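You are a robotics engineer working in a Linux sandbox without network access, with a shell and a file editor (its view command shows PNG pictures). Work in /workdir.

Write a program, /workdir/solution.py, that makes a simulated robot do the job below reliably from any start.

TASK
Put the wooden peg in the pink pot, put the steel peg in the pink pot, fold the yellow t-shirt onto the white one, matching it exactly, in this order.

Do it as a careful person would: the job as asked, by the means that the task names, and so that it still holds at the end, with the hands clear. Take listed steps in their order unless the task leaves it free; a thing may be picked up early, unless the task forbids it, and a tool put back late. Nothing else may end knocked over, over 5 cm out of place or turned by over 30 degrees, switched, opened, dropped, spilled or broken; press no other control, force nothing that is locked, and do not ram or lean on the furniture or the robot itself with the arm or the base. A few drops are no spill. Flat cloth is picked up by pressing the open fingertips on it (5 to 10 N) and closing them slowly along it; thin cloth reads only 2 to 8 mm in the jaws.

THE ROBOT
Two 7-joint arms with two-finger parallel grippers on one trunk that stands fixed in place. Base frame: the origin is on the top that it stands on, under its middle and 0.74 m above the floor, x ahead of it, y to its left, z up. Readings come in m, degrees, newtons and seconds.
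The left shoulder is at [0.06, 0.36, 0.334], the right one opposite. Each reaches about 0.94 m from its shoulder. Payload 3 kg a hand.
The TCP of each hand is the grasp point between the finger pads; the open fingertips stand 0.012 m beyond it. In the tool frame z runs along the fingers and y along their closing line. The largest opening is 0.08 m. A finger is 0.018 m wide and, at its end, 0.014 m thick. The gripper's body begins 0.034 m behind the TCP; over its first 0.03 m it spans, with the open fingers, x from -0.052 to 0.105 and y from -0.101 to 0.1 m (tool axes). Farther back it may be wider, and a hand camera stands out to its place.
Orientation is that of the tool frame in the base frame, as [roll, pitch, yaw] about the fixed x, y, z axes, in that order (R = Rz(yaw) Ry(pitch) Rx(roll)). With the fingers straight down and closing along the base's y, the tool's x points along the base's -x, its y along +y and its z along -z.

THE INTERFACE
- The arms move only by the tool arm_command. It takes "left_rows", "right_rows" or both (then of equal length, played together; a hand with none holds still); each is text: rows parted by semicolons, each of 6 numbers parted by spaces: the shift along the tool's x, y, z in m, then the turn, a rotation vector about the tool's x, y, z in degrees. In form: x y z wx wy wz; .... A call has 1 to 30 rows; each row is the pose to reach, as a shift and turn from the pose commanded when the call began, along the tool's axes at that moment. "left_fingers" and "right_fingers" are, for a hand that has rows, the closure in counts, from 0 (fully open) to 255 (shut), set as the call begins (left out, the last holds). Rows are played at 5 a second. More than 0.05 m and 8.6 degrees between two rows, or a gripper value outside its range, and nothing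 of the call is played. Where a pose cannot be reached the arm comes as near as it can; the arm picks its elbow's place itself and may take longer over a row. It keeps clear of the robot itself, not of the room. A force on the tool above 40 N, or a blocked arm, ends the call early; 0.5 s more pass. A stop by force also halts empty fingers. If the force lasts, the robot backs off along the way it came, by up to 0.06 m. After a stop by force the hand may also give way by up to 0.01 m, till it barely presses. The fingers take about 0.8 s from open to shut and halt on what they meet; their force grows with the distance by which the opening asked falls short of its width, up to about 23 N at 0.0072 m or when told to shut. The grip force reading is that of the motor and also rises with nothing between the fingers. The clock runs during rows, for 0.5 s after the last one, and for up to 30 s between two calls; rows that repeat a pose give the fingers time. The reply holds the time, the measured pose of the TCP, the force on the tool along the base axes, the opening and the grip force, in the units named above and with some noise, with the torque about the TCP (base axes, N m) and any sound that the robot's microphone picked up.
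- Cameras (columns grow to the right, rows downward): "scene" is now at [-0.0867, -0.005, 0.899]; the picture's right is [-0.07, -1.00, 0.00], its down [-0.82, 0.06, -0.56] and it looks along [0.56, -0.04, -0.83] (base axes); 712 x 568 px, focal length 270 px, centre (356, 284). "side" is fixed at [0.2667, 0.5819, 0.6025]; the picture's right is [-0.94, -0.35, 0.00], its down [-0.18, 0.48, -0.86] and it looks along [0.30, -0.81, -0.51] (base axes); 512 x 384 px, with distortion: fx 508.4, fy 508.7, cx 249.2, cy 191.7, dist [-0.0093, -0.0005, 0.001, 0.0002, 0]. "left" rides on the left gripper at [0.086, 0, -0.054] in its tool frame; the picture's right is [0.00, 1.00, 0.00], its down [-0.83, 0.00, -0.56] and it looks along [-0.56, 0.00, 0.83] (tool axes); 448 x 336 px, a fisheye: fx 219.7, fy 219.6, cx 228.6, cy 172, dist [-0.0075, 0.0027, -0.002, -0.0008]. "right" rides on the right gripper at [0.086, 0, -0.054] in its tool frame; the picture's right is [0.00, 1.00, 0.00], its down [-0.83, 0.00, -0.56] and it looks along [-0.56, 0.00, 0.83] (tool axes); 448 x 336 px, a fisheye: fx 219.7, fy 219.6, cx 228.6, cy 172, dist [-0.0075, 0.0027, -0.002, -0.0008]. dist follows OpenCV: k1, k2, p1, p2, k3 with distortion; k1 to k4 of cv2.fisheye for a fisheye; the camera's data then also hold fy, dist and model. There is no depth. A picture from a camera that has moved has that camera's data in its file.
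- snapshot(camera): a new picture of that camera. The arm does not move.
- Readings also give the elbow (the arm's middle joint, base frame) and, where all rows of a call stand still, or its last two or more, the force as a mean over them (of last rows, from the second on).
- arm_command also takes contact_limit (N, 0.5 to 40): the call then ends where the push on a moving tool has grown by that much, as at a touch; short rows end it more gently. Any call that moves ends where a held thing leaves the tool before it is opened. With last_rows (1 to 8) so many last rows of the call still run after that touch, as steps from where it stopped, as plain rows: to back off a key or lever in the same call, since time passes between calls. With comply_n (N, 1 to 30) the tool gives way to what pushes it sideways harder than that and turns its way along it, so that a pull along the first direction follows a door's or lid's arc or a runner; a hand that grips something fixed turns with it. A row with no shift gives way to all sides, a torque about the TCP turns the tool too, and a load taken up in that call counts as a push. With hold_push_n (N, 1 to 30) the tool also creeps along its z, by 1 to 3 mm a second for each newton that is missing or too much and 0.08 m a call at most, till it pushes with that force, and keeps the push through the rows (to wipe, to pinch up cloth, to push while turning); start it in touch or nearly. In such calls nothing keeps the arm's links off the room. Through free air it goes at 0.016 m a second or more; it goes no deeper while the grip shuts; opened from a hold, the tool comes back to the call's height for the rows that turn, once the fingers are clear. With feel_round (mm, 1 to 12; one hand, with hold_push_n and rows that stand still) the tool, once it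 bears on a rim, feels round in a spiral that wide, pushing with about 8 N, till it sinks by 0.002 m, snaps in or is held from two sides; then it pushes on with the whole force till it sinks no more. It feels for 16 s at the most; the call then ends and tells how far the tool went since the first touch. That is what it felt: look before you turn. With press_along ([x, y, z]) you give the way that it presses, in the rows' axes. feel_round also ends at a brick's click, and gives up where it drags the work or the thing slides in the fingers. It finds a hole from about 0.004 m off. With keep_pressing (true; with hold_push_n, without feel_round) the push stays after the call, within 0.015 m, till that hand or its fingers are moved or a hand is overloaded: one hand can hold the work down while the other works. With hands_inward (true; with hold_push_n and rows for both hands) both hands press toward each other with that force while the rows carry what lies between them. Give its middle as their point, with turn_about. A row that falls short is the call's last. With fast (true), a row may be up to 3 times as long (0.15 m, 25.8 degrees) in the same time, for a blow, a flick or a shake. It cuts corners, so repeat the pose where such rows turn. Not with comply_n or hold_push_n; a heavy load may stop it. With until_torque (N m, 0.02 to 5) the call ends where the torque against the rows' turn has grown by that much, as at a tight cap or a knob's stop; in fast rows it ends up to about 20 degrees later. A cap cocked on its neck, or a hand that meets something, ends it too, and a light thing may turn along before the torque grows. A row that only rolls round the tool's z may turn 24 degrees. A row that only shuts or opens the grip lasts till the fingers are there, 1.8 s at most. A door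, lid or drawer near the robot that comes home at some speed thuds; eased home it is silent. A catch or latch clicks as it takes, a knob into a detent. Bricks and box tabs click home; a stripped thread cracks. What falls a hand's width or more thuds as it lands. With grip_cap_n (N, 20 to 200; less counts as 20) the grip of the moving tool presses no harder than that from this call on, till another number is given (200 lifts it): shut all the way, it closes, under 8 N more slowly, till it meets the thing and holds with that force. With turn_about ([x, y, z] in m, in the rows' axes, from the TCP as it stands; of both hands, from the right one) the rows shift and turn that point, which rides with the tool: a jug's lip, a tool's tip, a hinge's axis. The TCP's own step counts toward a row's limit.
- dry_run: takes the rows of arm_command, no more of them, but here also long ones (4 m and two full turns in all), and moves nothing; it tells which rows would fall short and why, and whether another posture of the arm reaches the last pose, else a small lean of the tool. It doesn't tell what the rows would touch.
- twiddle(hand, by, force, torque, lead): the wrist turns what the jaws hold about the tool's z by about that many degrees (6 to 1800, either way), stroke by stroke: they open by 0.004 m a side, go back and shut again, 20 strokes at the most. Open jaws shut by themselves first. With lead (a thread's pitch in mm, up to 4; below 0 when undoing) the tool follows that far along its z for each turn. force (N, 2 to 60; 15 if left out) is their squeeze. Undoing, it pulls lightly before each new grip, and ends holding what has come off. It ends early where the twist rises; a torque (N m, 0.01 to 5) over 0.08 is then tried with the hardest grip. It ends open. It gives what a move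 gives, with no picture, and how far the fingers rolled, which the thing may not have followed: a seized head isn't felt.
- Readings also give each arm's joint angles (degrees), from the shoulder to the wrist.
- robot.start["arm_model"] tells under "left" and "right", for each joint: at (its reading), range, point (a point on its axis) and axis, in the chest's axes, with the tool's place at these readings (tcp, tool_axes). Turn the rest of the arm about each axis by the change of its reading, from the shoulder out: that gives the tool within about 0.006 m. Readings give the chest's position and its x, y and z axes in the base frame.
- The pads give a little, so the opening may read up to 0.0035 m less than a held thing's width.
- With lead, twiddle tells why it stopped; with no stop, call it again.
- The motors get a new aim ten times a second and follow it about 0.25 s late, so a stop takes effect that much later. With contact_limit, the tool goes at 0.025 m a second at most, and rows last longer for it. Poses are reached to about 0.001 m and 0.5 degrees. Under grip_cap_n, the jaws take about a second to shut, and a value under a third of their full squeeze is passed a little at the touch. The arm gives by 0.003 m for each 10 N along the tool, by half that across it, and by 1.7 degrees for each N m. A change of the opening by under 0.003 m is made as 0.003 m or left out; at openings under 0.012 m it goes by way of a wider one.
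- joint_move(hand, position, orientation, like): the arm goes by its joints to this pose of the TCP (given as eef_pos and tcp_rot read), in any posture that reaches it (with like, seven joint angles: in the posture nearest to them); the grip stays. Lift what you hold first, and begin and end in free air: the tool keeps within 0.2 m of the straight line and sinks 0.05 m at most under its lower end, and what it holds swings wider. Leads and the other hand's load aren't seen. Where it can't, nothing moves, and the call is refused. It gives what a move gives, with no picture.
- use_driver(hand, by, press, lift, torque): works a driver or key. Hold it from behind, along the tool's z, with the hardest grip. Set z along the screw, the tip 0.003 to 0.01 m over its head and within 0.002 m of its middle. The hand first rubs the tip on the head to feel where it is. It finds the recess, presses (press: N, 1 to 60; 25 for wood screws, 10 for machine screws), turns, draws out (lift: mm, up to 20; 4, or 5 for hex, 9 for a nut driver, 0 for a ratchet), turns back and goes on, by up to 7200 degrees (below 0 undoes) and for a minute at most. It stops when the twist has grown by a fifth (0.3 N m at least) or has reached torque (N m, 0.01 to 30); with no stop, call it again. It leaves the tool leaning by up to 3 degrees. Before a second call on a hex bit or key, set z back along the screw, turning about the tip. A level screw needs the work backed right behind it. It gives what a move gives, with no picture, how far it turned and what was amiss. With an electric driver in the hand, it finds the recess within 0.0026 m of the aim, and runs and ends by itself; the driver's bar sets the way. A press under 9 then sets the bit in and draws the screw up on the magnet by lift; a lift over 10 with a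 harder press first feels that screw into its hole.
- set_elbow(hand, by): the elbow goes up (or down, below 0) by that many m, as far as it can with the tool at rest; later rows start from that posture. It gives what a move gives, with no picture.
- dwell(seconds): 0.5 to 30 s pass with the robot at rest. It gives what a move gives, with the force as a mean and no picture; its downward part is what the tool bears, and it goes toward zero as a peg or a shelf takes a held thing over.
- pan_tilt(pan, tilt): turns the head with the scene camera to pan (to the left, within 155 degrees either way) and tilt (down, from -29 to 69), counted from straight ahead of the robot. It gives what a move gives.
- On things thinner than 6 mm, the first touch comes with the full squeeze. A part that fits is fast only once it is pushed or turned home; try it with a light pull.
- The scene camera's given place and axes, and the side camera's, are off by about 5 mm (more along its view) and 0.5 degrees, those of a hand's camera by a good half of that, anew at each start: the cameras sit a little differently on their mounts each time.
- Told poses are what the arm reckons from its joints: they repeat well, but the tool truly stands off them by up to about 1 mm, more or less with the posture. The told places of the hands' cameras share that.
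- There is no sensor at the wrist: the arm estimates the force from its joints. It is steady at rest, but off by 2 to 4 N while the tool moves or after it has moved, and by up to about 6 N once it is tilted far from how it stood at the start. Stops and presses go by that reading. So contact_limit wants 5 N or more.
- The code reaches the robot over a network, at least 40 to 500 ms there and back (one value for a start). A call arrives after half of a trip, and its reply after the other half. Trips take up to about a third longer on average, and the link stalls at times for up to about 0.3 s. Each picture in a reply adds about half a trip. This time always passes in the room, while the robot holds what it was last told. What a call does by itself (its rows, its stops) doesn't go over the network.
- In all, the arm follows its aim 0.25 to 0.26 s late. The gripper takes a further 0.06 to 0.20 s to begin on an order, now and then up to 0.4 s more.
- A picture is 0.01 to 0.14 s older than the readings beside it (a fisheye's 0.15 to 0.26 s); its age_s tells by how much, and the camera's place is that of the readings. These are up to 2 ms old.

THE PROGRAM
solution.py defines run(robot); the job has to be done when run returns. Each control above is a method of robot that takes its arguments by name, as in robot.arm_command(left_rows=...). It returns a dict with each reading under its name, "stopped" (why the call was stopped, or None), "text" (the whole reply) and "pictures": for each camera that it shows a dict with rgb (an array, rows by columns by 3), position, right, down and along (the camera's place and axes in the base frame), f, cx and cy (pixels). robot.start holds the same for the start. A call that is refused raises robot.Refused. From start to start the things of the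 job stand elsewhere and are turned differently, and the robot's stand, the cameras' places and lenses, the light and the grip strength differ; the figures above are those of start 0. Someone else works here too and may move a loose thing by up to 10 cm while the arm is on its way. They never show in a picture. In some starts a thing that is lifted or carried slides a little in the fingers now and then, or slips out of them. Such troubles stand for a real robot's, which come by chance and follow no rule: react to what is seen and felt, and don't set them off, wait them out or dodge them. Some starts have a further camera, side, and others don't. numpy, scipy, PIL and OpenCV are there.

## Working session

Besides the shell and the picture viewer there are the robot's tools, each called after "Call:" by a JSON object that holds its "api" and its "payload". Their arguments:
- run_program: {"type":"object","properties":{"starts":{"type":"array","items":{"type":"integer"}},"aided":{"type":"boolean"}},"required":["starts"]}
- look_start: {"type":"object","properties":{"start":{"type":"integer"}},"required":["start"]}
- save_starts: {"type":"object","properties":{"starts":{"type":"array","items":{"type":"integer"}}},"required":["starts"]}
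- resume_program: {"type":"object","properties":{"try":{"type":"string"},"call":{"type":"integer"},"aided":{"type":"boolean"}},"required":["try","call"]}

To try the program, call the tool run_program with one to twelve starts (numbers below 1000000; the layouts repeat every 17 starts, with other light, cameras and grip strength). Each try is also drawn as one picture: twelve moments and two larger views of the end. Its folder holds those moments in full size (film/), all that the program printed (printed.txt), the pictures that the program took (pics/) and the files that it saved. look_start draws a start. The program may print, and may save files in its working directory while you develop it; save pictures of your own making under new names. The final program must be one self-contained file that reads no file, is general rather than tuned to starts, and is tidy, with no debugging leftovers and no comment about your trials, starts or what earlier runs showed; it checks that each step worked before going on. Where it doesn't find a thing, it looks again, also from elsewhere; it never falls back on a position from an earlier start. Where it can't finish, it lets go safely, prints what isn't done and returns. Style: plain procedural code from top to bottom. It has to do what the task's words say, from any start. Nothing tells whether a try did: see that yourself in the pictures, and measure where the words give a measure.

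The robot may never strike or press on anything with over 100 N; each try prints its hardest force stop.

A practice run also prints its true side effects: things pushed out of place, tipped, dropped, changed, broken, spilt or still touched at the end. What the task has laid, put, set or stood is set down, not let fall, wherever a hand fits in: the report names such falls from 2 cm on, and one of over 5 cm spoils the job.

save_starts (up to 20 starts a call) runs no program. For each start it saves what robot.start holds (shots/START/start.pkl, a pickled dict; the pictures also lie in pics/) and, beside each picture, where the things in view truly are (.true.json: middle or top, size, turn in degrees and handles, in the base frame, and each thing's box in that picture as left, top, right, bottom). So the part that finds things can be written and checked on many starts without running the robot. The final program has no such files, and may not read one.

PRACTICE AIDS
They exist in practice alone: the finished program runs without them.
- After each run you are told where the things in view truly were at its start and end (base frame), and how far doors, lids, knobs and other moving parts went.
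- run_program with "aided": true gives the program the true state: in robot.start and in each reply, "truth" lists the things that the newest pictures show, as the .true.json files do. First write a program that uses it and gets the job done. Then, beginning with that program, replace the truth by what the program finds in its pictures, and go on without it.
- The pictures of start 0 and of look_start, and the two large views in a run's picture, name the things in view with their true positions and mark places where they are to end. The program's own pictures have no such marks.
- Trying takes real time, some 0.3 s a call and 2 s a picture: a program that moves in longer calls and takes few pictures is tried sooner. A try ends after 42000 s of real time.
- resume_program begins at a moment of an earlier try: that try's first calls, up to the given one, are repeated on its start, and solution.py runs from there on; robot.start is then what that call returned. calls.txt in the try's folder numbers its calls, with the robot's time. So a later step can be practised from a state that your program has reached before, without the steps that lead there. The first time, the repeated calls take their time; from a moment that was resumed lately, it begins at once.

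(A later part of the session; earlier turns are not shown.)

```bash
cd /workdir && for s in 8 25 4 14 2 5; do echo "== $s"; cut -c1-260 runs/009_start$s/log.txt | tail -32; done | head -220; ls runs/009_start8/pics runs/009_start8/film
```

```text
== 8
side area 0.0841 print 0.0000 {'centre': [0.455, 0.084, 0.007], 'corners': [[0.59, 0.25, 0.006], [0.213, 0.068, 0.013], [0.294, -0.104, 0.005], [0.662, 0.09, 0.006]], 'top_z': 0.037, 'own_corners': [[0.274, -0.06, 0.013], [0.243, 0.015, 0.021], [0.517, 0.152, 
[side] t=83.2 real=1131 | l 0.441 0.021 0.419 -90 -21 0 F[-1.3, 0.5, 0.5] w0.0800 | r 0.450 -0.299 0.300 26 -0 0 F[-0.5, 2.0, 0.3] w0.0403
[pressed] t=89.4 real=1167 | l 0.223 0.045 0.016 -64 0 0 F[-1.0, 1.4, 7.3] w0.0400 | r 0.278 -0.079 0.017 116 -0 -0 F[0.5, 0.7, 5.4] w0.0403
[shut] t=90.8 real=1200 | l 0.237 0.052 0.017 -64 0 0 F[-3.5, -1.6, 9.8] w0.0032 | r 0.292 -0.072 0.016 117 0 -0 F[-1.3, 1.2, 8.0] w0.0023
[folded] t=94.8 real=1290 | l 0.566 0.220 0.032 -64 -0 0 F[-1.0, 0.1, 2.2] w0.0030 | r 0.626 0.098 0.032 117 -0 0 F[0.8, 1.0, 0.7] w0.0023
packet area 0.0411 print 0.0000 {'centre': [0.526, 0.12, 0.013], 'corners': [[0.587, 0.249, 0.006], [0.4, 0.167, 0.015], [0.476, -0.003, 0.016], [0.657, 0.088, 0.007]], 'top_z': 0.045, 'own_corners': [[0.636, 0.123, 0.012], [0.599, 0.199, 0.012], [0.521, 0.145
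[packet] t=102.7 real=1370 | l 0.539 0.070 0.339 -90 -21 0 F[-1.0, 0.9, 1.0] w0.0800 | r 0.450 -0.300 0.300 117 0 0 F[0.8, 0.4, 0.5] w0.0403
packet [0.53181711 0.12536042] 26.482718799964452 0.2185741988410825 0.18919803260695597
[pressed] t=107.5 real=1410 | l 0.410 0.140 0.020 -64 0 1 F[-2.6, 0.9, 12.8] w0.0449 | r 0.468 0.017 0.020 116 0 -1 F[-1.6, -0.6, 9.7] w0.0451
[shut] t=109.0 real=1456 | l 0.426 0.147 0.020 -64 0 0 F[-3.6, -1.4, 10.3] w0.0041 | r 0.483 0.026 0.021 117 -0 -0 F[-1.8, 0.6, 11.5] w0.0064
[carried] t=111.7 real=1537 | l 0.274 0.067 0.024 -80 -0 0 F[0.0, -0.1, 2.5] w0.0039 | r 0.296 -0.068 0.025 100 -0 -0 F[0.3, 0.7, 4.7] w0.0060
[carried] t=124.8 real=1631 | l 0.539 0.662 0.021 96 -20 -0 F[-1.3, -0.9, 1.0] w0.0798 | r 0.450 -0.300 0.300 100 -0 0 F[0.2, 1.2, 0.9] w0.0451
[carried] t=129.9 real=1657 | l 0.519 0.366 0.022 96 -20 -0 F[-0.8, 1.8, 1.3] w0.0798 | r 0.450 -0.300 0.300 100 -0 0 F[0.1, 1.2, 0.9] w0.0451
[carried] t=131.7 real=1665 | l 0.514 0.414 0.160 96 -20 -0 F[0.3, 0.2, 1.0] w0.0798 | r 0.450 -0.300 0.300 100 -0 0 F[0.2, 1.5, 0.9] w0.0451
{'name': 'folded white t-shirt', 'centre': [0.577, 0.271, 0.031], 'size': [0.189, 0.229, 0.021], 'yaw': 100.0, 'tilt': 0, 'foot_top_z': [0.021, 0.042]} {'name': 'folded blue t-shirt', 'centre': [0.578, 0.262, 0.01], 'size': [0.189, 0.229, 0.021], 'yaw': 99.0, 
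back area 0.0422 print 0.0000 {'centre': [0.381, 0.016, 0.012], 'corners': [[0.478, 0.125, 0.006], [0.274, 0.093, 0.018], [0.297, -0.09, 0.007], [0.502, -0.05, 0.008]], 'top_z': 0.045, 'own_corners': [[0.487, -0.014, 0.012], [0.469, 0.072, 0.013], [0.384, 0.04
[back] t=140.1 real=1690 | l 0.384 -0.044 0.338 -90 -21 0 F[-0.4, 1.1, 0.8] w0.0798 | r 0.450 -0.300 0.300 100 -0 0 F[0.1, 1.4, 0.9] w0.0451
packet [0.38853944 0.0196037 ] 11.0 0.22424278398640346 0.18957709791040595
[pressed] t=144.7 real=1723 | l 0.271 0.066 0.019 -79 -0 1 F[-3.1, 1.1, 15.0] w0.0446 | r 0.293 -0.068 0.020 101 0 -0 F[-2.4, -1.0, 10.6] w0.0449
[shut] t=146.1 real=1757 | l 0.288 0.069 0.020 -79 0 -0 F[-4.5, -0.6, 9.7] w0.0044 | r 0.311 -0.064 0.020 101 -0 -0 F[-1.9, 0.1, 12.3] w0.0057
[carried] t=151.8 real=1914 | l 0.423 0.313 0.303 -80 -0 0 F[-0.1, -2.3, 0.9] w0.0044 | r 0.445 0.179 0.303 100 -0 -0 F[-0.6, 0.4, 0.8] w0.0055
[carried] t=157.3 real=2050 | l 0.656 0.354 0.070 -80 -0 -0 F[-0.9, -0.3, 4.8] w0.0044 | r 0.679 0.220 0.071 100 14 -21 F[-1.3, -1.1, 2.3] w0.0053
on pile area 0.0441 print 0.0077 {'centre': [0.591, 0.274, 0.055], 'corners': [[0.668, 0.378, 0.059], [0.449, 0.337, 0.036], [0.487, 0.165, 0.044], [0.701, 0.201, 0.057]], 'top_z': 0.079, 'own_corners': [[0.548, 0.178, 0.047], [0.528, 0.338, 0.056], [0.558, 0.
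[on pile] t=165.7 real=2151 | l 0.577 0.210 0.279 -90 -21 0 F[0.3, 0.6, 1.1] w0.0798 | r 0.450 -0.300 0.300 100 -0 0 F[0.3, 1.9, 0.7] w0.0504
{'name': 'folded white t-shirt', 'centre': [0.576, 0.271, 0.031], 'size': [0.189, 0.229, 0.021], 'yaw': 100.0, 'tilt': 0, 'foot_top_z': [0.021, 0.042]}
[carried] t=169.7 real=2163 | l 0.600 0.140 0.022 -80 -38 0 F[-2.4, 0.8, 1.1] w0.0798 | r 0.450 -0.300 0.300 100 -0 -0 F[0.0, 1.3, 0.3] w0.0504
   stopped: stopped in row 13 (left hand): the force on the tool passed its limit at 40 N (the readings are from after the stop); the commanded pose is now the measured one
[carried] t=172.8 real=2245 | l 0.585 0.284 0.028 -80 -38 0 F[0.1, 0.8, 2.6] w0.0798 | r 0.450 -0.300 0.300 100 -0 0 F[-0.2, 1.3, 0.2] w0.0504
[carried] t=175.1 real=2290 | l 0.579 0.376 0.160 -80 -38 0 F[-1.1, 0.2, 0.0] w0.0798 | r 0.450 -0.300 0.300 100 -0 0 F[0.0, 1.5, -0.1] w0.0504
end area 0.0445 print 0.0078 {'centre': [0.574, 0.501, 0.055], 'corners': [[0.656, 0.602, 0.059], [0.434, 0.571, 0.036], [0.464, 0.397, 0.044], [0.68, 0.421, 0.058]], 'top_z': 0.079, 'own_corners': [[0.522, 0.403, 0.047], [0.513, 0.567, 0.056], [0.542, 0.519, 
[end] t=177.3 real=2295 | l 0.552 0.466 0.278 -90 -21 -0 F[-0.7, 0.5, 1.1] w0.0798 | r 0.450 -0.300 0.300 100 -0 0 F[0.2, 2.0, 0.3] w0.0504
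{'name': 'folded white t-shirt', 'centre': [0.552, 0.528, 0.031], 'size': [0.189, 0.229, 0.021], 'yaw': 96.0, 'tilt': 0, 'foot_top_z': [0.021, 0.042]} {'name': 'folded white t-shirt', 'centre': [0.558, 0.497, 0.031], 'size': [0.189, 0.229, 0.021], 'yaw': 97.0,
== 25
[folded] t=84.8 real=1143 | l 0.590 0.135 0.024 -151 -0 -0 F[-1.5, -0.4, 0.2] w0.0024 | r 0.288 -0.045 0.024 29 -0 -0 F[0.3, 0.3, 0.2] w0.0032
side area 0.0794 print 0.0000 {'centre': [0.45, 0.093, 0.008], 'corners': [[0.576, 0.261, 0.011], [0.208, 0.061, 0.002], [0.303, -0.099, 0.01], [0.658, 0.106, 0.004]], 'top_z': 0.033, 'own_corners': [[0.269, -0.048, 0.024], [0.237, 0.014, 0.02], [0.501, 0.222,
[side] t=91.2 real=1212 | l 0.438 0.028 0.419 -90 -21 0 F[-0.2, -0.3, -0.6] w0.0794 | r 0.450 -0.299 0.300 29 -0 -0 F[1.5, 0.6, 1.3] w0.0399
[pressed] t=97.8 real=1250 | l 0.221 0.046 0.016 -61 0 0 F[-1.1, 1.5, 7.0] w0.0395 | r 0.290 -0.071 0.016 119 0 -0 F[-0.5, 1.7, 6.1] w0.0399
[shut] t=99.3 real=1289 | l 0.234 0.054 0.017 -61 0 -0 F[-2.4, -1.6, 8.0] w0.0046 | r 0.303 -0.062 0.016 119 0 -0 F[-0.5, 1.3, 8.8] w0.0035
[folded] t=103.4 real=1386 | l 0.554 0.234 0.032 -61 0 0 F[0.9, 0.0, 0.8] w0.0046 | r 0.621 0.114 0.032 119 -0 -0 F[0.0, 1.0, 1.6] w0.0035
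packet area 0.0383 print 0.0000 {'centre': [0.522, 0.135, 0.013], 'corners': [[0.568, 0.26, 0.01], [0.393, 0.169, 0.012], [0.482, 0.014, 0.015], [0.656, 0.109, 0.02]], 'top_z': 0.038, 'own_corners': [[0.635, 0.157, 0.005], [0.595, 0.217, 0.005], [0.498, 0.222,
[packet] t=111.9 real=1480 | l 0.534 0.081 0.339 -90 -21 -0 F[-0.2, -0.1, -0.9] w0.0798 | r 0.450 -0.300 0.299 119 -0 -0 F[0.6, -0.4, 0.4] w0.0395
packet [0.52803476 0.14237325] 27.88008066561924 0.20741067428338517 0.18519123764505752
[pressed] t=117.1 real=1521 | l 0.405 0.153 0.020 -62 0 1 F[-1.5, 0.5, 11.0] w0.0395 | r 0.473 0.037 0.020 118 0 -1 F[-0.9, -0.1, 9.0] w0.0392
[shut] t=118.7 real=1574 | l 0.419 0.160 0.021 -62 0 0 F[-2.9, -1.4, 10.4] w0.0070 | r 0.487 0.044 0.021 118 -0 -0 F[-2.5, 0.6, 10.3] w0.0066
[carried] t=122.0 real=1685 | l 0.273 0.067 0.024 -80 0 0 F[0.0, -0.9, 2.3] w0.0066 | r 0.297 -0.067 0.024 100 -0 -0 F[1.2, 1.2, 4.5] w0.0059
[carried] t=136.1 real=1771 | l 0.538 0.662 0.022 96 -20 -0 F[0.0, 0.1, 1.1] w0.0794 | r 0.450 -0.300 0.300 100 -0 -0 F[0.8, -0.3, 0.9] w0.0451
[carried] t=141.3 real=1793 | l 0.519 0.367 0.023 96 -20 -0 F[-2.1, 1.4, 3.4] w0.0794 | r 0.450 -0.300 0.300 100 -0 -0 F[0.8, -0.3, 0.9] w0.0451
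[carried] t=143.7 real=1804 | l 0.514 0.414 0.161 96 -20 -0 F[-0.6, 0.2, 0.3] w0.0794 | r 0.450 -0.299 0.300 100 -0 -0 F[0.0, 1.4, 1.0] w0.0451
{'name': 'folded white t-shirt', 'centre': [0.553, 0.269, 0.031], 'size': [0.189, 0.229, 0.021], 'yaw': 99.0, 'tilt': 0, 'foot_top_z': [0.021, 0.042]} {'name': 'folded blue t-shirt', 'centre': [0.554, 0.261, 0.01], 'size': [0.189, 0.229, 0.021], 'yaw': 97.0, '
back area 0.0388 print 0.0000 {'centre': [0.375, 0.008, 0.012], 'corners': [[0.463, 0.111, 0.01], [0.264, 0.083, 0.008], [0.293, -0.089, 0.019], [0.488, -0.066, 0.023]], 'top_z': 0.035, 'own_corners': [[0.486, -0.014, 0.006], [0.471, 0.06, 0.004], [0.381, 0.1,
[back] t=152.8 real=1833 | l 0.383 -0.044 0.339 -90 -21 0 F[0.9, 0.5, 0.1] w0.0794 | r 0.450 -0.299 0.300 100 -0 -0 F[0.6, 1.0, 1.2] w0.0451
packet [0.38149995 0.01349935] 7.0 0.21099712578971497 0.18460676728486225
[pressed] t=157.9 real=1877 | l 0.266 0.067 0.019 -83 0 1 F[-1.9, 1.5, 10.9] w0.0395 | r 0.288 -0.066 0.020 97 0 -1 F[-0.7, -1.1, 11.1] w0.0399
[shut] t=159.5 real=1935 | l 0.281 0.069 0.020 -83 0 0 F[-4.2, -1.0, 10.8] w0.0059 | r 0.303 -0.063 0.020 97 0 -0 F[-1.2, 1.7, 10.4] w0.0038
[carried] t=166.7 real=2116 | l 0.399 0.314 0.290 -81 -0 -1 F[-1.2, -1.4, -0.4] w0.0059 | r 0.420 0.179 0.290 99 -0 0 F[0.7, 2.4, 0.4] w0.0035
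[carried] t=172.6 real=2277 | l 0.627 0.349 0.071 -81 -0 -0 F[-1.5, -1.0, 2.4] w0.0059 | r 0.648 0.214 0.071 99 10 -14 F[0.7, 3.0, 1.5] w0.0032
on pile area 0.0406 print 0.0070 {'centre': [0.549, 0.26, 0.053], 'corners': [[0.632, 0.365, 0.06], [0.427, 0.341, 0.04], [0.45, 0.155, 0.038], [0.652, 0.182, 0.05]], 'top_z': 0.077, 'own_corners': [[0.494, 0.16, 0.013], [0.456, 0.314, 0.048], [0.51, 0.354, 0.
[on pile] t=182.7 real=2369 | l 0.552 0.208 0.279 -90 -21 0 F[-0.2, 0.5, 0.6] w0.0798 | r 0.450 -0.300 0.300 99 0 0 F[1.9, 2.2, 0.4] w0.0497
{'name': 'folded white t-shirt', 'centre': [0.547, 0.27, 0.031], 'size': [0.189, 0.229, 0.021], 'yaw': 96.0, 'tilt': 0, 'foot_top_z': [0.021, 0.042]}
[carried] t=187.4 real=2384 | l 0.561 0.137 0.023 -84 -38 -0 F[0.2, 0.2, -0.6] w0.0798 | r 0.450 -0.300 0.300 99 -0 0 F[1.2, -0.5, 0.4] w0.0497
[carried] t=192.4 real=2469 | l 0.564 0.422 0.023 -84 -38 -0 F[-0.4, -1.2, 1.1] w0.0798 | r 0.450 -0.300 0.300 99 0 0 F[0.2, -0.5, 0.9] w0.0497
[carried] t=195.5 real=2505 | l 0.568 0.375 0.160 -84 -38 -0 F[-0.5, 0.8, 0.7] w0.0798 | r 0.450 -0.300 0.300 99 -0 0 F[0.7, 0.6, -0.5] w0.0497
end area 0.0407 print 0.0070 {'centre': [0.563, 0.521, 0.053], 'corners': [[0.658, 0.617, 0.06], [0.45, 0.616, 0.04], [0.454, 0.427, 0.039], [0.657, 0.433, 0.05]], 'top_z': 0.077, 'own_corners': [[0.499, 0.429, 0.013], [0.477, 0.585, 0.048], [0.534, 0.619, 0.0
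[end] t=197.8 real=2514 | l 0.552 0.467 0.279 -90 -21 0 F[0.3, 0.3, 0.4] w0.0798 | r 0.450 -0.300 0.301 99 0 0 F[-0.2, 1.1, 1.4] w0.0497
{'name': 'folded white t-shirt', 'centre': [0.552, 0.528, 0.031], 'size': [0.189, 0.229, 0.021], 'yaw': 96.0, 'tilt': 0, 'foot_top_z': [0.021, 0.042]} {'name': 'folded white t-shirt', 'centre': [0.563, 0.532, 0.031], 'size': [0.189, 0.229, 0.021], 'yaw': 90.0,
== 4
[folded] t=72.4 real=1029 | l 0.535 0.123 0.024 -152 0 0 F[-0.3, -0.1, 2.9] w0.0022 | r 0.295 -0.057 0.024 29 -0 0 F[2.3, -0.4, -0.2] w0.0021
side area 0.0755 print 0.0000 {'centre': [0.451, 0.083, 0.008], 'corners': [[0.579, 0.247, 0.012], [0.217, 0.048, 0.013], [0.285, -0.1, 0.002], [0.656, 0.097, 0.007]], 'top_z': 0.036, 'own_corners': [[0.287, -0.092, 0.018], [0.255, 0.002, 0.023], [0.498, 0.169
[side] t=82.5 real=1213 | l 0.447 0.023 0.418 -90 -21 0 F[-0.4, 0.9, 0.6] w0.0799 | r 0.450 -0.299 0.300 29 -0 -0 F[1.3, -0.5, -0.3] w0.0504
[pressed] t=88.4 real=1251 | l 0.235 0.034 0.016 -61 0 0 F[-1.3, 2.2, 10.2] w0.0400 | r 0.293 -0.089 0.017 119 0 -0 F[2.9, -2.1, 9.2] w0.0392
[shut] t=89.8 real=1282 | l 0.249 0.041 0.017 -61 0 0 F[-2.5, 0.4, 6.1] w0.0036 | r 0.306 -0.082 0.018 119 0 -0 F[1.1, -2.0, 9.9] w0.0027
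[folded] t=93.8 real=1376 | l 0.561 0.220 0.032 -61 -0 -0 F[-1.1, 1.3, 3.5] w0.0036 | r 0.626 0.102 0.033 119 0 -0 F[0.6, -1.2, 0.1] w0.0027
packet area 0.0359 print 0.0000 {'centre': [0.524, 0.127, 0.014], 'corners': [[0.576, 0.247, 0.022], [0.401, 0.156, 0.015], [0.477, 0.008, 0.008], [0.649, 0.091, 0.005]], 'top_z': 0.042, 'own_corners': [[0.635, 0.118, 0.033], [0.604, 0.2, 0.007], [0.498, 0.167
[packet] t=103.2 real=1463 | l 0.545 0.077 0.338 -90 -21 0 F[-0.8, 2.8, 1.5] w0.0797 | r 0.450 -0.300 0.301 119 -0 -0 F[1.0, 1.1, 0.6] w0.0398
packet [0.53578245 0.13284129] 26.624907532788033 0.20325920171667786 0.17711634725201686
[pressed] t=108.5 real=1503 | l 0.417 0.148 0.020 -63 0 1 F[-2.3, 2.2, 11.4] w0.0445 | r 0.479 0.029 0.020 116 0 -0 F[0.2, -0.6, 7.4] w0.0445
[shut] t=110.4 real=1566 | l 0.434 0.157 0.020 -64 0 0 F[1.0, 0.6, 8.7] w0.0069 | r 0.496 0.038 0.020 117 0 -0 F[2.1, -0.8, 5.7] w0.0071
[carried] t=113.0 real=1648 | l 0.273 0.067 0.024 -80 0 0 F[-0.3, 1.7, 2.0] w0.0066 | r 0.296 -0.067 0.026 100 -0 -0 F[1.1, 0.3, 0.5] w0.0069
[carried] t=128.6 real=1737 | l 0.512 0.679 0.023 100 -20 0 F[-0.5, 0.8, 0.7] w0.0797 | r 0.450 -0.299 0.300 100 0 0 F[3.2, -1.2, 0.4] w0.0449
[carried] t=133.7 real=1757 | l 0.512 0.367 0.022 100 -20 0 F[0.4, 2.5, 0.4] w0.0797 | r 0.450 -0.299 0.300 100 0 0 F[3.2, -1.2, 0.3] w0.0449
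[carried] t=135.3 real=1763 | l 0.503 0.413 0.160 100 -20 0 F[0.3, 1.7, -0.2] w0.0797 | r 0.450 -0.299 0.300 100 0 0 F[3.2, -1.5, -0.3] w0.0449
{'name': 'folded white t-shirt', 'centre': [0.556, 0.271, 0.031], 'size': [0.189, 0.229, 0.021], 'yaw': 103.0, 'tilt': 0, 'foot_top_z': [0.021, 0.042]} {'name': 'folded blue t-shirt', 'centre': [0.557, 0.263, 0.01], 'size': [0.189, 0.229, 0.021], 'yaw': 101.0,
back area 0.0368 print 0.0000 {'centre': [0.371, 0.012, 0.013], 'corners': [[0.453, 0.115, 0.018], [0.262, 0.076, 0.014], [0.287, -0.084, 0.015], [0.48, -0.064, 0.006]], 'top_z': 0.039, 'own_corners': [[0.477, -0.035, 0.029], [0.466, 0.058, 0.01], [0.36, 0.059
[back] t=145.2 real=1789 | l 0.384 -0.043 0.338 -90 -21 -0 F[0.9, 3.3, 2.1] w0.0797 | r 0.450 -0.300 0.300 100 0 0 F[2.8, -0.7, 0.0] w0.0449
packet [0.38339635 0.01549754] 9.0 0.20648516004829692 0.1805151494432905
[pressed] t=150.4 real=1826 | l 0.274 0.067 0.020 -81 0 0 F[-1.7, 3.8, 11.1] w0.0444 | r 0.294 -0.067 0.020 99 0 -0 F[1.1, 0.4, 9.8] w0.0447
[shut] t=152.2 real=1892 | l 0.292 0.069 0.020 -81 0 0 F[-3.3, 1.8, 11.0] w0.0055 | r 0.313 -0.064 0.020 99 0 -0 F[1.5, -0.6, 10.4] w0.0071
[carried] t=157.8 real=2044 | l 0.375 0.299 0.286 -77 -3 -6 F[0.7, -0.1, 1.3] w0.0053 | r 0.405 0.166 0.286 103 0 0 F[1.6, 1.4, -1.8] w0.0070
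[carried] t=163.0 real=2183 | l 0.622 0.356 0.070 -77 0 -0 F[-1.9, 0.5, 3.0] w0.0053 | r 0.651 0.224 0.072 103 10 -17 F[1.4, -0.1, 0.6] w0.0069
on pile area 0.0368 print 0.0071 {'centre': [0.558, 0.27, 0.055], 'corners': [[0.63, 0.372, 0.055], [0.43, 0.322, 0.045], [0.482, 0.153, 0.054], [0.671, 0.215, 0.068]], 'top_z': 0.076, 'own_corners': [[0.485, 0.177, 0.043], [0.463, 0.299, 0.046], [0.534, 0.315
[on pile] t=171.2 real=2288 | l 0.555 0.210 0.279 -90 -21 0 F[0.7, 2.2, 1.2] w0.0799 | r 0.450 -0.300 0.300 103 0 -0 F[1.6, -0.2, -0.3] w0.0504
{'name': 'folded white t-shirt', 'centre': [0.551, 0.271, 0.031], 'size': [0.189, 0.229, 0.021], 'yaw': 102.0, 'tilt': 0, 'foot_top_z': [0.021, 0.042]}
[carried] t=175.7 real=2297 | l 0.579 0.140 0.023 -78 -38 -0 F[-0.2, 1.5, 1.0] w0.0799 | r 0.450 -0.300 0.300 103 0 -0 F[1.2, 1.1, -0.4] w0.0504
[carried] t=180.7 real=2377 | l 0.559 0.436 0.030 -78 -38 -1 F[1.2, -8.7, 20.8] w0.0799 | r 0.450 -0.300 0.300 103 0 -0 F[1.2, 1.0, -0.5] w0.0504
< truncated lines 97-114 >
...F[-2.8, 2.2, -0.3] w0.0800 | r 0.450 -0.299 0.300 100 -0 0 F[-0.6, -1.7, -0.1] w0.0445
[carried] t=132.6 real=1747 | l 0.522 0.367 0.024 95 -20 0 F[-1.1, 2.0, -0.5] w0.0800 | r 0.450 -0.300 0.300 100 -0 0 F[-0.5, -1.8, -0.1] w0.0445
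[carried] t=134.3 real=1755 | l 0.517 0.414 0.161 95 -20 0 F[-1.9, 1.5, -2.0] w0.0800 | r 0.450 -0.299 0.300 100 -0 0 F[0.5, -0.9, -0.1] w0.0445
{'name': 'folded white t-shirt', 'centre': [0.538, 0.265, 0.031], 'size': [0.189, 0.229, 0.021], 'yaw': 97.0, 'tilt': 0, 'foot_top_z': [0.021, 0.042]} {'name': 'folded blue t-shirt', 'centre': [0.538, 0.26, 0.01], 'size': [0.189, 0.229, 0.021], 'yaw': 96.0, 't
back area 0.0420 print 0.0000 {'centre': [0.376, 0.016, 0.012], 'corners': [[0.475, 0.124, 0.007], [0.265, 0.088, 0.023], [0.295, -0.096, 0.014], [0.506, -0.048, 0.007]], 'top_z': 0.041, 'own_corners': [[0.468, -0.011, 0.015], [0.436, 0.074, 0.01], [0.394, 0.0
[back] t=144.1 real=1779 | l 0.384 -0.043 0.339 -90 -21 -0 F[-2.2, 0.0, -0.9] w0.0800 | r 0.450 -0.299 0.300 100 -0 0 F[0.7, -1.1, 0.0] w0.0445
packet [0.3853756  0.01800721] 12.0 0.22848405029456673 0.18544874759538169
[pressed] t=149.2 real=1814 | l 0.267 0.061 0.020 -78 0 0 F[-2.0, 1.9, 7.0] w0.0550 | r 0.290 -0.072 0.020 102 -0 -1 F[-1.0, -1.6, 10.3] w0.0544
[shut] t=150.6 real=1865 | l 0.289 0.065 0.020 -78 0 0 F[-4.7, 0.8, 12.2] w0.0061 | r 0.312 -0.067 0.020 102 0 -0 F[-3.5, -1.3, 11.1] w0.0058
[carried] t=156.1 real=2037 | l 0.386 0.315 0.308 -83 -1 -4 F[-0.4, -0.9, -1.2] w0.0061 | r 0.403 0.180 0.307 97 -0 0 F[-1.0, -0.1, -0.2] w0.0058
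[carried] t=161.4 real=2188 | l 0.623 0.343 0.071 -83 -0 0 F[-2.9, 0.0, 4.5] w0.0061 | r 0.640 0.209 0.072 97 9 -11 F[-0.3, -0.5, 1.9] w0.0058
on pile area 0.0414 print 0.0078 {'centre': [0.559, 0.268, 0.057], 'corners': [[0.639, 0.368, 0.064], [0.419, 0.332, 0.05], [0.445, 0.165, 0.048], [0.658, 0.19, 0.059]], 'top_z': 0.079, 'own_corners': [[0.501, 0.215, 0.056], [0.512, 0.308, 0.046], [0.505, 0.33
[on pile] t=170.7 real=2295 | l 0.539 0.204 0.279 -90 -21 -0 F[-0.8, -0.3, -0.5] w0.0800 | r 0.451 -0.300 0.300 97 -0 0 F[-0.2, -0.1, 0.5] w0.0502
{'name': 'folded white t-shirt', 'centre': [0.537, 0.266, 0.031], 'size': [0.189, 0.229, 0.021], 'yaw': 97.0, 'tilt': 0, 'foot_top_z': [0.021, 0.042]}
[carried] t=174.1 real=2302 | l 0.554 0.133 0.022 -83 -38 -0 F[-0.3, -1.3, 0.9] w0.0800 | r 0.451 -0.300 0.300 97 -0 -0 F[0.9, -1.0, -0.5] w0.0502
[carried] t=178.4 real=2374 | l 0.567 0.384 0.027 -83 -38 -0 F[-0.1, -6.3, 13.3] w0.0800 | r 0.451 -0.300 0.300 97 -0 0 F[1.0, -0.8, -0.5] w0.0502
[carried] t=180.1 real=2387 | l 0.571 0.340 0.161 -83 -38 -0 F[-0.5, -1.8, 0.5] w0.0800 | r 0.451 -0.300 0.300 97 -0 0 F[1.0, 0.0, -0.4] w0.0502
end area 0.0414 print 0.0078 {'centre': [0.574, 0.49, 0.056], 'corners': [[0.66, 0.586, 0.063], [0.437, 0.559, 0.05], [0.456, 0.391, 0.049], [0.67, 0.407, 0.059]], 'top_z': 0.079, 'own_corners': [[0.514, 0.439, 0.056], [0.529, 0.531, 0.046], [0.523, 0.553, 0.0
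[end] t=181.5 real=2392 | l 0.552 0.432 0.279 -90 -21 0 F[-2.5, -0.3, -0.7] w0.0800 | r 0.451 -0.300 0.300 97 -0 0 F[0.4, -1.2, 0.0] w0.0502
{'name': 'folded white t-shirt', 'centre': [0.552, 0.493, 0.031], 'size': [0.189, 0.229, 0.021], 'yaw': 95.0, 'tilt': 0, 'foot_top_z': [0.021, 0.042]} {'name': 'folded white t-shirt', 'centre': [0.551, 0.486, 0.031], 'size': [0.189, 0.229, 0.021], 'yaw': 94.0,
== 2
[side] t=117.4 real=1536 | l 0.437 0.034 0.418 -90 -21 0 F[0.4, -0.9, 0.5] w0.0800 | r 0.450 -0.299 0.300 29 -0 0 F[-0.2, -2.4, -0.1] w0.0402
[pressed] t=123.6 real=1570 | l 0.200 0.042 0.016 -61 0 0 F[0.2, -0.9, 8.6] w0.0400 | r 0.269 -0.075 0.018 119 -0 -1 F[0.0, -0.2, 9.2] w0.0400
[shut] t=125.0 real=1602 | l 0.214 0.050 0.016 -61 -0 0 F[-1.8, -1.9, 6.0] w0.0018 | r 0.283 -0.067 0.018 119 -0 -0 F[-2.8, 0.0, 10.2] w0.0022
[folded] t=130.4 real=1711 | l 0.529 0.223 0.032 -61 -0 0 F[0.1, -1.1, 1.0] w0.0018 | r 0.594 0.103 0.033 119 -0 -0 F[-0.7, -1.4, 1.9] w0.0022
packet area 0.0396 print 0.0000 {'centre': [0.481, 0.126, 0.014], 'corners': [[0.567, 0.245, 0.002], [0.356, 0.165, 0.008], [0.448, 0.001, 0.021], [0.617, 0.088, 0.007]], 'top_z': 0.053, 'own_corners': [[0.576, 0.11, 0.022], [0.527, 0.201, 0.021], [0.456, 0.19
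[packet] t=138.9 real=1778 | l 0.533 0.087 0.339 -90 -21 -0 F[0.6, 0.6, -0.5] w0.0798 | r 0.450 -0.300 0.300 119 0 0 F[-1.7, -1.7, -1.6] w0.0402
packet [0.4910221  0.12861648] 27.848757658407802 0.21462083083875863 0.18776959412177005
[pressed] t=144.0 real=1812 | l 0.366 0.140 0.019 -62 0 0 F[-0.1, -0.8, 8.1] w0.0449 | r 0.437 0.023 0.020 118 -0 -1 F[-1.4, -2.0, 8.0] w0.0450
[shut] t=145.4 real=1861 | l 0.382 0.147 0.019 -62 0 0 F[-1.6, -2.6, 10.2] w0.0058 | r 0.453 0.032 0.020 118 -0 -0 F[-2.6, 0.4, 9.1] w0.0053
[carried] t=148.2 real=1961 | l 0.273 0.068 0.025 -80 0 0 F[2.1, -1.3, 2.1] w0.0058 | r 0.297 -0.067 0.025 100 -0 -0 F[0.9, -0.6, 2.6] w0.0053
[carried] t=163.4 real=2056 | l 0.536 0.729 0.023 92 -20 0 F[2.5, -0.1, -1.3] w0.0798 | r 0.450 -0.299 0.300 100 -0 0 F[0.7, 0.0, 0.8] w0.0451
[carried] t=169.2 real=2082 | l 0.526 0.368 0.024 92 -20 0 F[0.8, 3.0, 2.8] w0.0798 | r 0.450 -0.299 0.300 100 -0 0 F[1.0, -0.1, 0.9] w0.0451
[carried] t=171.2 real=2092 | l 0.524 0.414 0.161 92 -20 0 F[2.1, 0.1, -1.5] w0.0798 | r 0.450 -0.299 0.300 100 0 0 F[0.9, 0.1, 0.4] w0.0451
{'name': 'folded white t-shirt', 'centre': [0.536, 0.267, 0.031], 'size': [0.189, 0.229, 0.021], 'yaw': 94.0, 'tilt': 0, 'foot_top_z': [0.021, 0.042]} {'name': 'folded blue t-shirt', 'centre': [0.535, 0.263, 0.01], 'size': [0.189, 0.229, 0.021], 'yaw': 93.0, '
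back area 0.0404 print 0.0000 {'centre': [0.376, 0.018, 0.013], 'corners': [[0.5, 0.102, 0.002], [0.267, 0.091, 0.022], [0.3, -0.089, 0.014], [0.497, -0.063, 0.008]], 'top_z': 0.045, 'own_corners': [[0.458, -0.031, 0.02], [0.44, 0.077, 0.023], [0.375, 0.086, 0
[back] t=180.5 real=2119 | l 0.384 -0.044 0.339 -90 -21 -0 F[0.6, 1.0, -0.6] w0.0798 | r 0.450 -0.300 0.300 100 -0 0 F[0.1, 0.5, 0.4] w0.0451
packet [0.38630084 0.01528001] 10.0 0.21655619347866842 0.18883491375859693
[pressed] t=185.2 real=2155 | l 0.269 0.063 0.019 -80 0 0 F[0.0, 0.6, 10.8] w0.0447 | r 0.297 -0.069 0.020 100 -0 -0 F[-0.6, -2.1, 9.4] w0.0450
[shut] t=186.7 real=2215 | l 0.286 0.066 0.020 -80 0 0 F[-1.8, 0.6, 8.8] w0.0046 | r 0.315 -0.066 0.021 100 -0 -0 F[-4.5, 0.4, 10.0] w0.0053
[carried] t=192.2 real=2348 | l 0.402 0.326 0.296 -86 -0 -0 F[1.2, -0.7, -0.9] w0.0045 | r 0.411 0.190 0.296 94 -0 0 F[-0.8, -0.3, 1.2] w0.0050
[carried] t=197.7 real=2476 | l 0.619 0.340 0.071 -86 -0 -0 F[0.0, -0.3, 1.2] w0.0045 | r 0.628 0.205 0.071 94 7 -9 F[-3.0, -0.7, 2.8] w0.0048
on pile area 0.0418 print 0.0073 {'centre': [0.548, 0.266, 0.055], 'corners': [[0.633, 0.365, 0.07], [0.412, 0.34, 0.032], [0.438, 0.154, 0.04], [0.648, 0.179, 0.061]], 'top_z': 0.08, 'own_corners': [[0.498, 0.178, 0.046], [0.503, 0.322, 0.043], [0.504, 0.325,
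[on pile] t=206.1 real=2566 | l 0.536 0.206 0.279 -90 -21 -0 F[2.4, -0.3, -0.7] w0.0800 | r 0.450 -0.300 0.300 94 -0 -0 F[-0.3, -0.6, -0.3] w0.0496
{'name': 'folded white t-shirt', 'centre': [0.536, 0.267, 0.031], 'size': [0.189, 0.229, 0.021], 'yaw': 94.0, 'tilt': 0, 'foot_top_z': [0.021, 0.042]}
[carried] t=209.7 real=2579 | l 0.546 0.133 0.022 -86 -38 0 F[0.0, 0.1, -0.5] w0.0800 | r 0.450 -0.300 0.300 94 -0 -0 F[-1.1, 0.5, 0.5] w0.0496
   stopped: stopped in row 17 (left hand): the force on the tool passed its limit at 40 N (the readings are from after the stop); the commanded pose is now the measured one
[carried] t=213.6 real=2654 | l 0.547 0.329 0.029 -86 -38 0 F[0.6, -1.4, -1.0] w0.0800 | r 0.450 -0.300 0.300 94 -0 -0 F[-0.7, 0.5, 0.2] w0.0496
   stopped: stopped in row 3 (left hand): the force on the tool passed its limit at 53 N (the readings are from after the stop); the commanded pose is now the measured one
[carried] t=215.2 real=2678 | l 0.549 0.384 0.031 -86 -38 0 F[0.2, -0.4, -1.3] w0.0800 | r 0.450 -0.300 0.300 94 -0 -0 F[-0.1, 0.5, 0.2] w0.0496
end area 0.0410 print 0.0065 {'centre': [0.555, 0.494, 0.055], 'corners': [[0.645, 0.589, 0.071], [0.423, 0.576, 0.03], [0.449, 0.391, 0.029], [0.656, 0.404, 0.064]], 'top_z': 0.081, 'own_corners': [[0.497, 0.391, 0.051], [0.513, 0.553, 0.043], [0.514, 0.556, 
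[end] t=218.0 real=2720 | l 0.543 0.532 0.278 -90 -21 0 F[-0.1, -1.7, 0.5] w0.0800 | r 0.450 -0.301 0.300 94 -0 -0 F[-0.8, 0.3, 1.3] w0.0496
{'name': 'folded white t-shirt', 'centre': [0.541, 0.594, 0.031], 'size': [0.189, 0.229, 0.021], 'yaw': 92.0, 'tilt': 0, 'foot_top_z': [0.021, 0.042]} {'name': 'folded white t-shirt', 'centre': [0.543, 0.494, 0.031], 'size': [0.189, 0.229, 0.021], 'yaw': 91.0,
== 5
side area 0.0793 print 0.0000 {'centre': [0.454, 0.096, 0.008], 'corners': [[0.575, 0.256, 0.009], [0.213, 0.062, 0.003], [0.3, -0.102, 0.01], [0.658, 0.118, 0.006]], 'top_z': 0.034, 'own_corners': [[0.275, -0.052, 0.005], [0.246, 0.016, 0.015], [0.497, 0.172,
[side] t=115.1 real=1501 | l 0.434 0.033 0.419 -90 -21 -0 F[-0.6, -1.1, -0.7] w0.0796 | r 0.450 -0.300 0.300 32 -0 -0 F[0.1, -1.5, 0.6] w0.0394
[pressed] t=120.7 real=1536 | l 0.225 0.043 0.017 -59 0 0 F[-1.3, -0.4, 10.9] w0.0394 | r 0.289 -0.078 0.016 121 0 -1 F[-1.3, -4.3, 10.5] w0.0393
[shut] t=122.2 real=1568 | l 0.239 0.051 0.017 -59 -0 0 F[-1.3, -3.6, 4.0] w0.0021 | r 0.302 -0.069 0.017 122 -0 0 F[-2.4, -3.7, 6.7] w0.0020
[folded] t=127.6 real=1683 | l 0.562 0.234 0.032 -59 -0 0 F[-1.7, -3.7, -2.0] w0.0020 | r 0.633 0.117 0.031 121 -0 -0 F[0.4, -1.9, -0.7] w0.0020
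packet area 0.0404 print 0.0000 {'centre': [0.518, 0.131, 0.014], 'corners': [[0.563, 0.255, 0.006], [0.395, 0.159, 0.017], [0.483, 0.005, 0.013], [0.653, 0.106, 0.007]], 'top_z': 0.043, 'own_corners': [[0.614, 0.137, 0.017], [0.589, 0.215, 0.012], [0.489, 0.1
[packet] t=136.2 real=1756 | l 0.529 0.091 0.339 -90 -21 0 F[-0.7, -1.8, -1.4] w0.0800 | r 0.450 -0.300 0.299 122 0 0 F[1.6, -0.5, 0.3] w0.0399
packet [0.52535672 0.12855707] 30.40974528338024 0.2130514496998449 0.19281251397694205
[pressed] t=141.4 real=1789 | l 0.403 0.135 0.020 -60 0 1 F[-2.0, -0.1, 8.8] w0.0451 | r 0.472 0.018 0.020 120 -0 -1 F[-1.2, -3.4, 9.0] w0.0446
[shut] t=143.0 real=1835 | l 0.419 0.143 0.020 -60 0 0 F[-4.2, -5.2, 8.2] w0.0038 | r 0.487 0.028 0.020 120 -0 -0 F[-1.3, -3.9, 10.8] w0.0023
[carried] t=146.1 real=1933 | l 0.274 0.067 0.024 -80 -0 0 F[-1.0, -2.2, -0.8] w0.0036 | r 0.297 -0.067 0.024 100 -0 0 F[-1.2, -3.3, 0.3] w0.0020
[carried] t=161.0 real=2028 | l 0.540 0.673 0.022 95 -20 -0 F[-0.5, -3.7, -1.5] w0.0800 | r 0.450 -0.300 0.299 100 -0 -0 F[0.9, -2.5, -0.7] w0.0452
   stopped: stopped in row 10 (left hand): the force on the tool passed its limit at 40 N (the readings are from after the stop); the commanded pose is now the measured one
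[carried] t=163.6 real=2039 | l 0.536 0.562 0.024 95 -20 -0 F[-1.5, -1.1, -1.0] w0.0800 | r 0.450 -0.300 0.299 100 -0 -0 F[0.8, -2.1, -0.5] w0.0452
[carried] t=166.4 real=2052 | l 0.517 0.413 0.160 95 -20 -0 F[-1.2, -1.0, 0.5] w0.0800 | r 0.450 -0.300 0.299 100 -0 0 F[-0.2, -1.6, -0.7] w0.0452
{'name': 'folded white t-shirt', 'centre': [0.534, 0.291, 0.031], 'size': [0.189, 0.229, 0.021], 'yaw': 97.0, 'tilt': 0, 'foot_top_z': [0.021, 0.042]} {'name': 'folded blue t-shirt', 'centre': [0.537, 0.295, 0.01], 'size': [0.189, 0.229, 0.021], 'yaw': 97.0, '
back area 0.0420 print 0.0000 {'centre': [0.387, 0.026, 0.012], 'corners': [[0.474, 0.131, 0.007], [0.276, 0.09, 0.013], [0.305, -0.081, 0.009], [0.512, -0.039, 0.008]], 'top_z': 0.039, 'own_corners': [[0.479, -0.013, 0.019], [0.476, 0.088, 0.012], [0.374, 0.0
[back] t=175.2 real=2077 | l 0.384 -0.044 0.338 -90 -21 0 F[0.7, -0.5, -2.2] w0.0800 | r 0.450 -0.300 0.299 100 -0 -0 F[0.0, -1.6, -0.1] w0.0452
packet [0.39374513 0.01940524] 11.0 0.2203105683646805 0.19428326454613412
[pressed] t=180.9 real=2114 | l 0.276 0.064 0.020 -79 -0 1 F[-1.1, -0.3, 14.8] w0.0449 | r 0.301 -0.068 0.019 101 0 -1 F[-2.9, -3.6, 8.6] w0.0450
[shut] t=182.4 real=2159 | l 0.294 0.068 0.020 -79 -0 0 F[-2.0, 0.0, 10.4] w0.0039 | r 0.319 -0.064 0.019 101 0 -1 F[-0.9, -3.4, 11.1] w0.0020
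[carried] t=189.0 real=2313 | l 0.383 0.340 0.298 -83 -1 -6 F[-2.5, -0.9, -2.6] w0.0036 | r 0.396 0.206 0.298 97 -0 0 F[-0.4, -2.0, -1.0] w0.0020
[carried] t=194.8 real=2407 | l 0.616 0.369 0.070 -83 -0 0 F[-2.5, -1.4, -0.5] w0.0036 | r 0.630 0.235 0.069 97 11 -14 F[-1.5, -3.1, -0.6] w0.0020
on pile area 0.0448 print 0.0065 {'centre': [0.519, 0.297, 0.05], 'corners': [[0.621, 0.393, 0.062], [0.418, 0.39, 0.023], [0.452, 0.145, 0.025], [0.622, 0.222, 0.047]], 'top_z': 0.077, 'own_corners': [[0.473, 0.19, 0.016], [0.449, 0.383, 0.037], [0.504, 0.368
[on pile] t=203.9 real=2482 | l 0.535 0.229 0.278 -90 -21 0 F[-0.5, -2.1, -1.7] w0.0800 | r 0.450 -0.300 0.299 97 -0 0 F[0.2, -1.1, 1.0] w0.0494
{'name': 'folded white t-shirt', 'centre': [0.534, 0.291, 0.031], 'size': [0.189, 0.229, 0.021], 'yaw': 97.0, 'tilt': 0, 'foot_top_z': [0.021, 0.042]}
[carried] t=209.1 real=2515 | l 0.552 0.158 0.021 -83 -38 -0 F[-1.1, -1.4, -2.2] w0.0800 | r 0.450 -0.300 0.299 97 -0 0 F[0.0, -2.1, 0.1] w0.0494
[carried] t=213.8 real=2612 | l 0.566 0.432 0.025 -83 -38 1 F[-1.5, -8.4, 6.2] w0.0800 | r 0.450 -0.300 0.299 97 0 0 F[0.0, -2.0, 0.2] w0.0494
[carried] t=216.0 real=2660 | l 0.572 0.386 0.160 -83 -38 -0 F[-1.0, -0.5, -3.2] w0.0800 | r 0.450 -0.300 0.299 97 0 0 F[-0.3, -2.2, 0.1] w0.0494
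end area 0.0446 print 0.0067 {'centre': [0.539, 0.547, 0.05], 'corners': [[0.449, 0.652, 0.019], [0.46, 0.404, 0.022], [0.634, 0.461, 0.048], [0.652, 0.634, 0.062]], 'top_z': 0.077, 'own_corners': [[0.482, 0.445, 0.018], [0.478, 0.641, 0.034], [0.532, 0.62, 0.
[end] t=218.3 real=2668 | l 0.554 0.477 0.278 -90 -21 -0 F[-2.4, -1.8, -1.5] w0.0800 | r 0.450 -0.301 0.300 97 -0 0 F[-0.9, -2.1, -0.3] w0.0494
{'name': 'folded white t-shirt', 'centre': [0.552, 0.539, 0.031], 'size': [0.189, 0.229, 0.021], 'yaw': 95.0, 'tilt': 0, 'foot_top_z': [0.021, 0.042]} {'name': 'folded white t-shirt', 'centre': [0.553, 0.538, 0.031], 'size': [0.189, 0.229, 0.021], 'yaw': 91.0,
runs/009_start8/film:
00_0s.png
01_12s.png
02_33s.png
03_39s.png
04_54s.png
05_73s.png
06_87s.png
07_108s.png
08_122s.png
09_138s.png
10_160s.png
11_178s.png

runs/009_start8/pics:
000_left.json
000_left.png
000_right.json
000_right.png
000_scene.json
000_scene.png
000_side.json
000_side.png
002_left.json
002_left.png
005_left.json
005_left.png
015_left.json
015_left.png
022_scene.json
022_scene.png
027_left.json
027_left.png
037_left.json
037_left.png
046_left.json
046_left.png
057_left.json
057_left.png
062_left.json
062_left.png
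063_right.json
063_right.png
074_left.json
074_left.png
075_side.json
075_side.png
080_left.json
080_left.png
082_left.json
082_left.png
087_left.json
087_left.png
088_right.json
088_right.png
090_scene.json
090_scene.png
091_side.json
091_side.png
093_side.json
093_side.png
098_left.json
098_left.png
099_side.json
099_side.png
104_left.json
104_left.png
105_side.json
105_side.png
108_left.json
108_left.png
```

View /workdir/runs/009_start8/film.png

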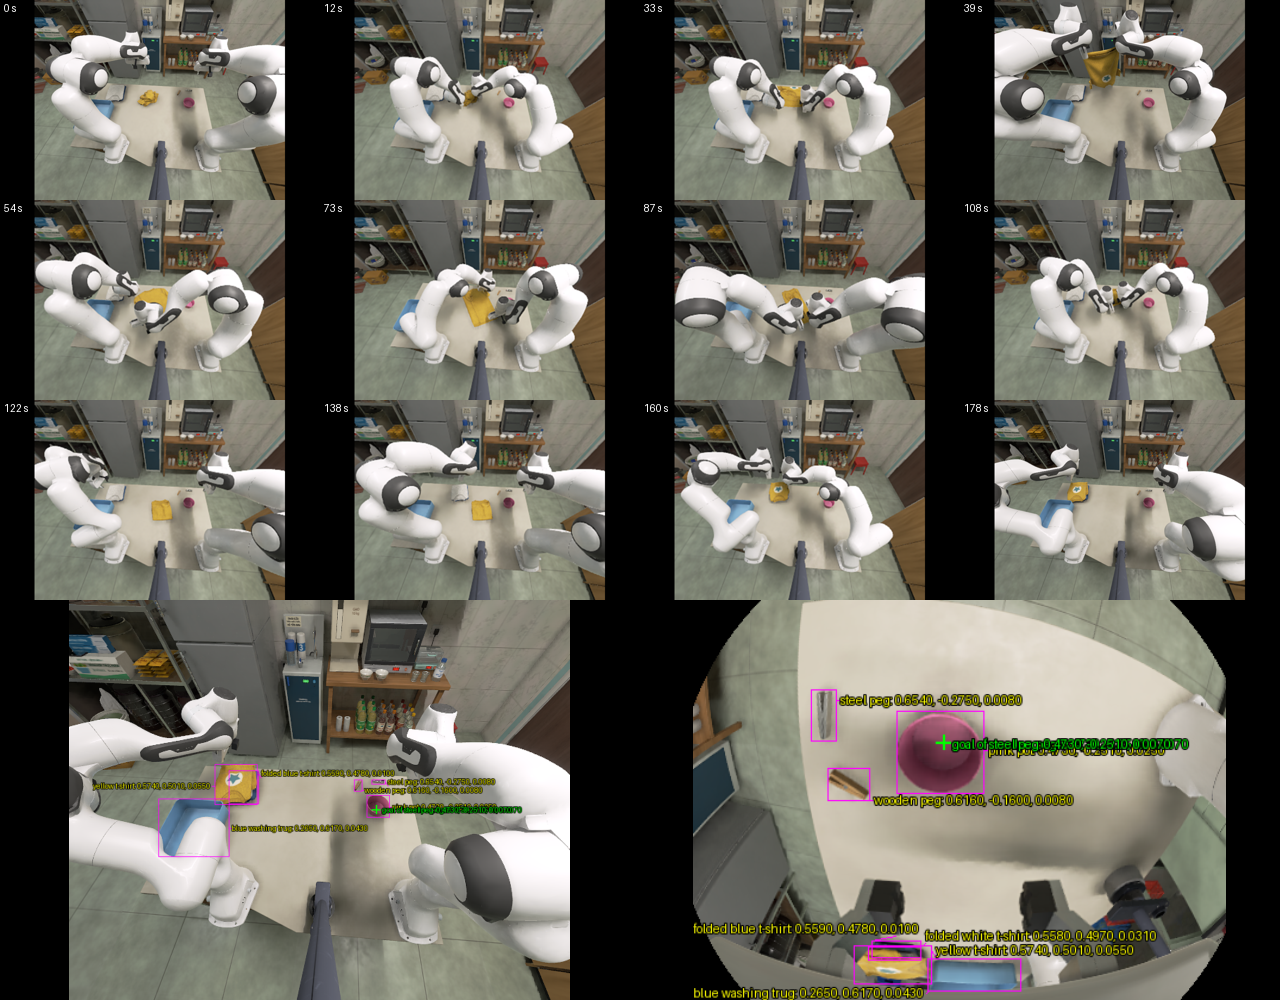

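```bash
cd /workdir && cat dev/seq.py dev/mont.py dev/top.py; mkdir -p v; f=""; for s in 8 25 4 14 2 5; do f="$f $(ls runs/009_start$s/pics/*_left.png | tail -3 | head -1)"; done; python3 dev/mont.py v/m.png 3 420 $f; for s in 8 25 4 14 2 5; do ls runs/009_start$s/pics/*.png | tail -12 | xargs -n1 basename | tr '\n' ' '; echo; done
```

```text
import sys,glob; sys.path.insert(0,'/workdir/dev')
from top import *
from mont import mont
ims=[]
N=int(sys.argv[2]); skip=int(sys.argv[3])
for s in sys.argv[4:]:
    fs=sorted(glob.glob(f'runs/{s}/pics/*_left.png'))[skip:]
    row=[]
    for f in fs[-N:]:
        c=load(f); p=c['position']
        im=top(c,x0=p[0]-0.32,x1=p[0]+0.32,y0=p[1]-0.32,y1=p[1]+0.32,res=0.0018,z=0.05 if p[1]>0.4 else 0.005); cv2.putText(im,s+' '+f.split('/')[-1][:3],(25,18),0,0.5,(0,0,255),1); row.append(cv2.resize(im,(355,355)))
    while len(row)<N: row.append(np.zeros_like(row[0]))
    ims+=row
mont(ims,sys.argv[1],N,min(355,1980//N))
import sys,cv2,numpy as np,os
def mont(files,out,cols=3,h=480):
    ims=[]
    for f in files:
        im=cv2.imread(f) if isinstance(f,str) else f
        im=cv2.resize(im,(int(im.shape[1]*h/im.shape[0]),h),interpolation=cv2.INTER_CUBIC if im.shape[0]<h else cv2.INTER_AREA)
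        if isinstance(f,str): cv2.putText(im,os.path.basename(f)[:-4],(5,18),0,0.6,(0,0,255),2)
        ims.append(im)
    w=max(i.shape[1] for i in ims)
    ims=[np.pad(i,((0,0),(0,w-i.shape[1]),(0,0))) for i in ims]
    cols=min(cols,len(ims))
    while len(ims)%cols: ims.append(np.zeros_like(ims[0]))
    cv2.imwrite(out,np.vstack([np.hstack(ims[i:i+cols]) for i in range(0,len(ims),cols)]))
if __name__=="__main__":
    mont(sys.argv[4:],sys.argv[1],int(sys.argv[2]),int(sys.argv[3]))
import sys,json,cv2,numpy as np
sys.path.insert(0,'/workdir/dev')
from base import project
def load(f):
    c=json.load(open(f[:-4]+'.json')); c['rgb']=cv2.imread(f)[...,::-1].copy(); return c
def top(c,x0=0.05,x1=0.78,y0=-0.3,y1=0.72,res=0.0015,z=0.003,grid=True):
    xs=np.arange(x1,x0,-res); ys=np.arange(y1,y0,-res)
    P=np.stack(np.broadcast_arrays(xs[:,None],ys[None,:],z),-1)
    uv=project(c,P).astype(np.float32)
    im=cv2.remap(c['rgb'][...,::-1].copy(),uv[...,0],uv[...,1],cv2.INTER_CUBIC)
    if grid:
        for x in np.arange(np.ceil(x0*10)/10,x1,0.1):
            cv2.putText(im,'%.1f'%x,(0,int((x1-x)/res)+4),0,0.4,(0,0,200),1)
            for y in np.arange(np.ceil(y0*10)/10,y1,0.1):
                cv2.drawMarker(im,(int((y1-y)/res),int((x1-x)/res)),(0,0,200),0,5)
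        for y in np.arange(np.ceil(y0*10)/10,y1,0.1):
            cv2.putText(im,'%.1f'%y,(int((y1-y)/res)-10,im.shape[0]-3),0,0.4,(0,0,200),1)
    return im
if __name__=="__main__":
    from mont import mont
    ims=[]
    for f in sys.argv[3:]:
        if f.startswith('r:'): ims.append(f[2:]); continue
        im=top(load(f)); cv2.putText(im,f.replace('runs/','').replace('pics/','')[:-4],(25,18),0,0.6,(0,0,255),2); ims.append(im)
    mont(ims,sys.argv[1],int(sys.argv[2]),487)
080_left.png 082_left.png 087_left.png 088_right.png 090_scene.png 091_side.png 093_side.png 098_left.png 099_side.png 104_left.png 105_side.png 108_left.png 
084_left.png 086_left.png 091_left.png 092_right.png 095_scene.png 096_side.png 098_side.png 103_left.png 104_side.png 109_left.png 110_side.png 114_left.png 
081_left.png 083_left.png 088_left.png 089_right.png 091_scene.png 092_side.png 094_side.png 099_left.png 100_side.png 105_left.png 106_side.png 109_left.png 
080_left.png 082_left.png 087_left.png 088_right.png 090_scene.png 091_side.png 093_side.png 098_left.png 099_side.png 104_left.png 105_side.png 108_left.png 
094_left.png 096_left.png 100_left.png 101_right.png 104_scene.png 105_side.png 107_side.png 112_left.png 113_side.png 117_left.png 118_side.png 122_left.png 
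094_left.png 097_left.png 101_left.png 102_right.png 105_scene.png 106_side.png 108_side.png 113_left.png 114_side.png 119_left.png 120_side.png 123_left.png 
```

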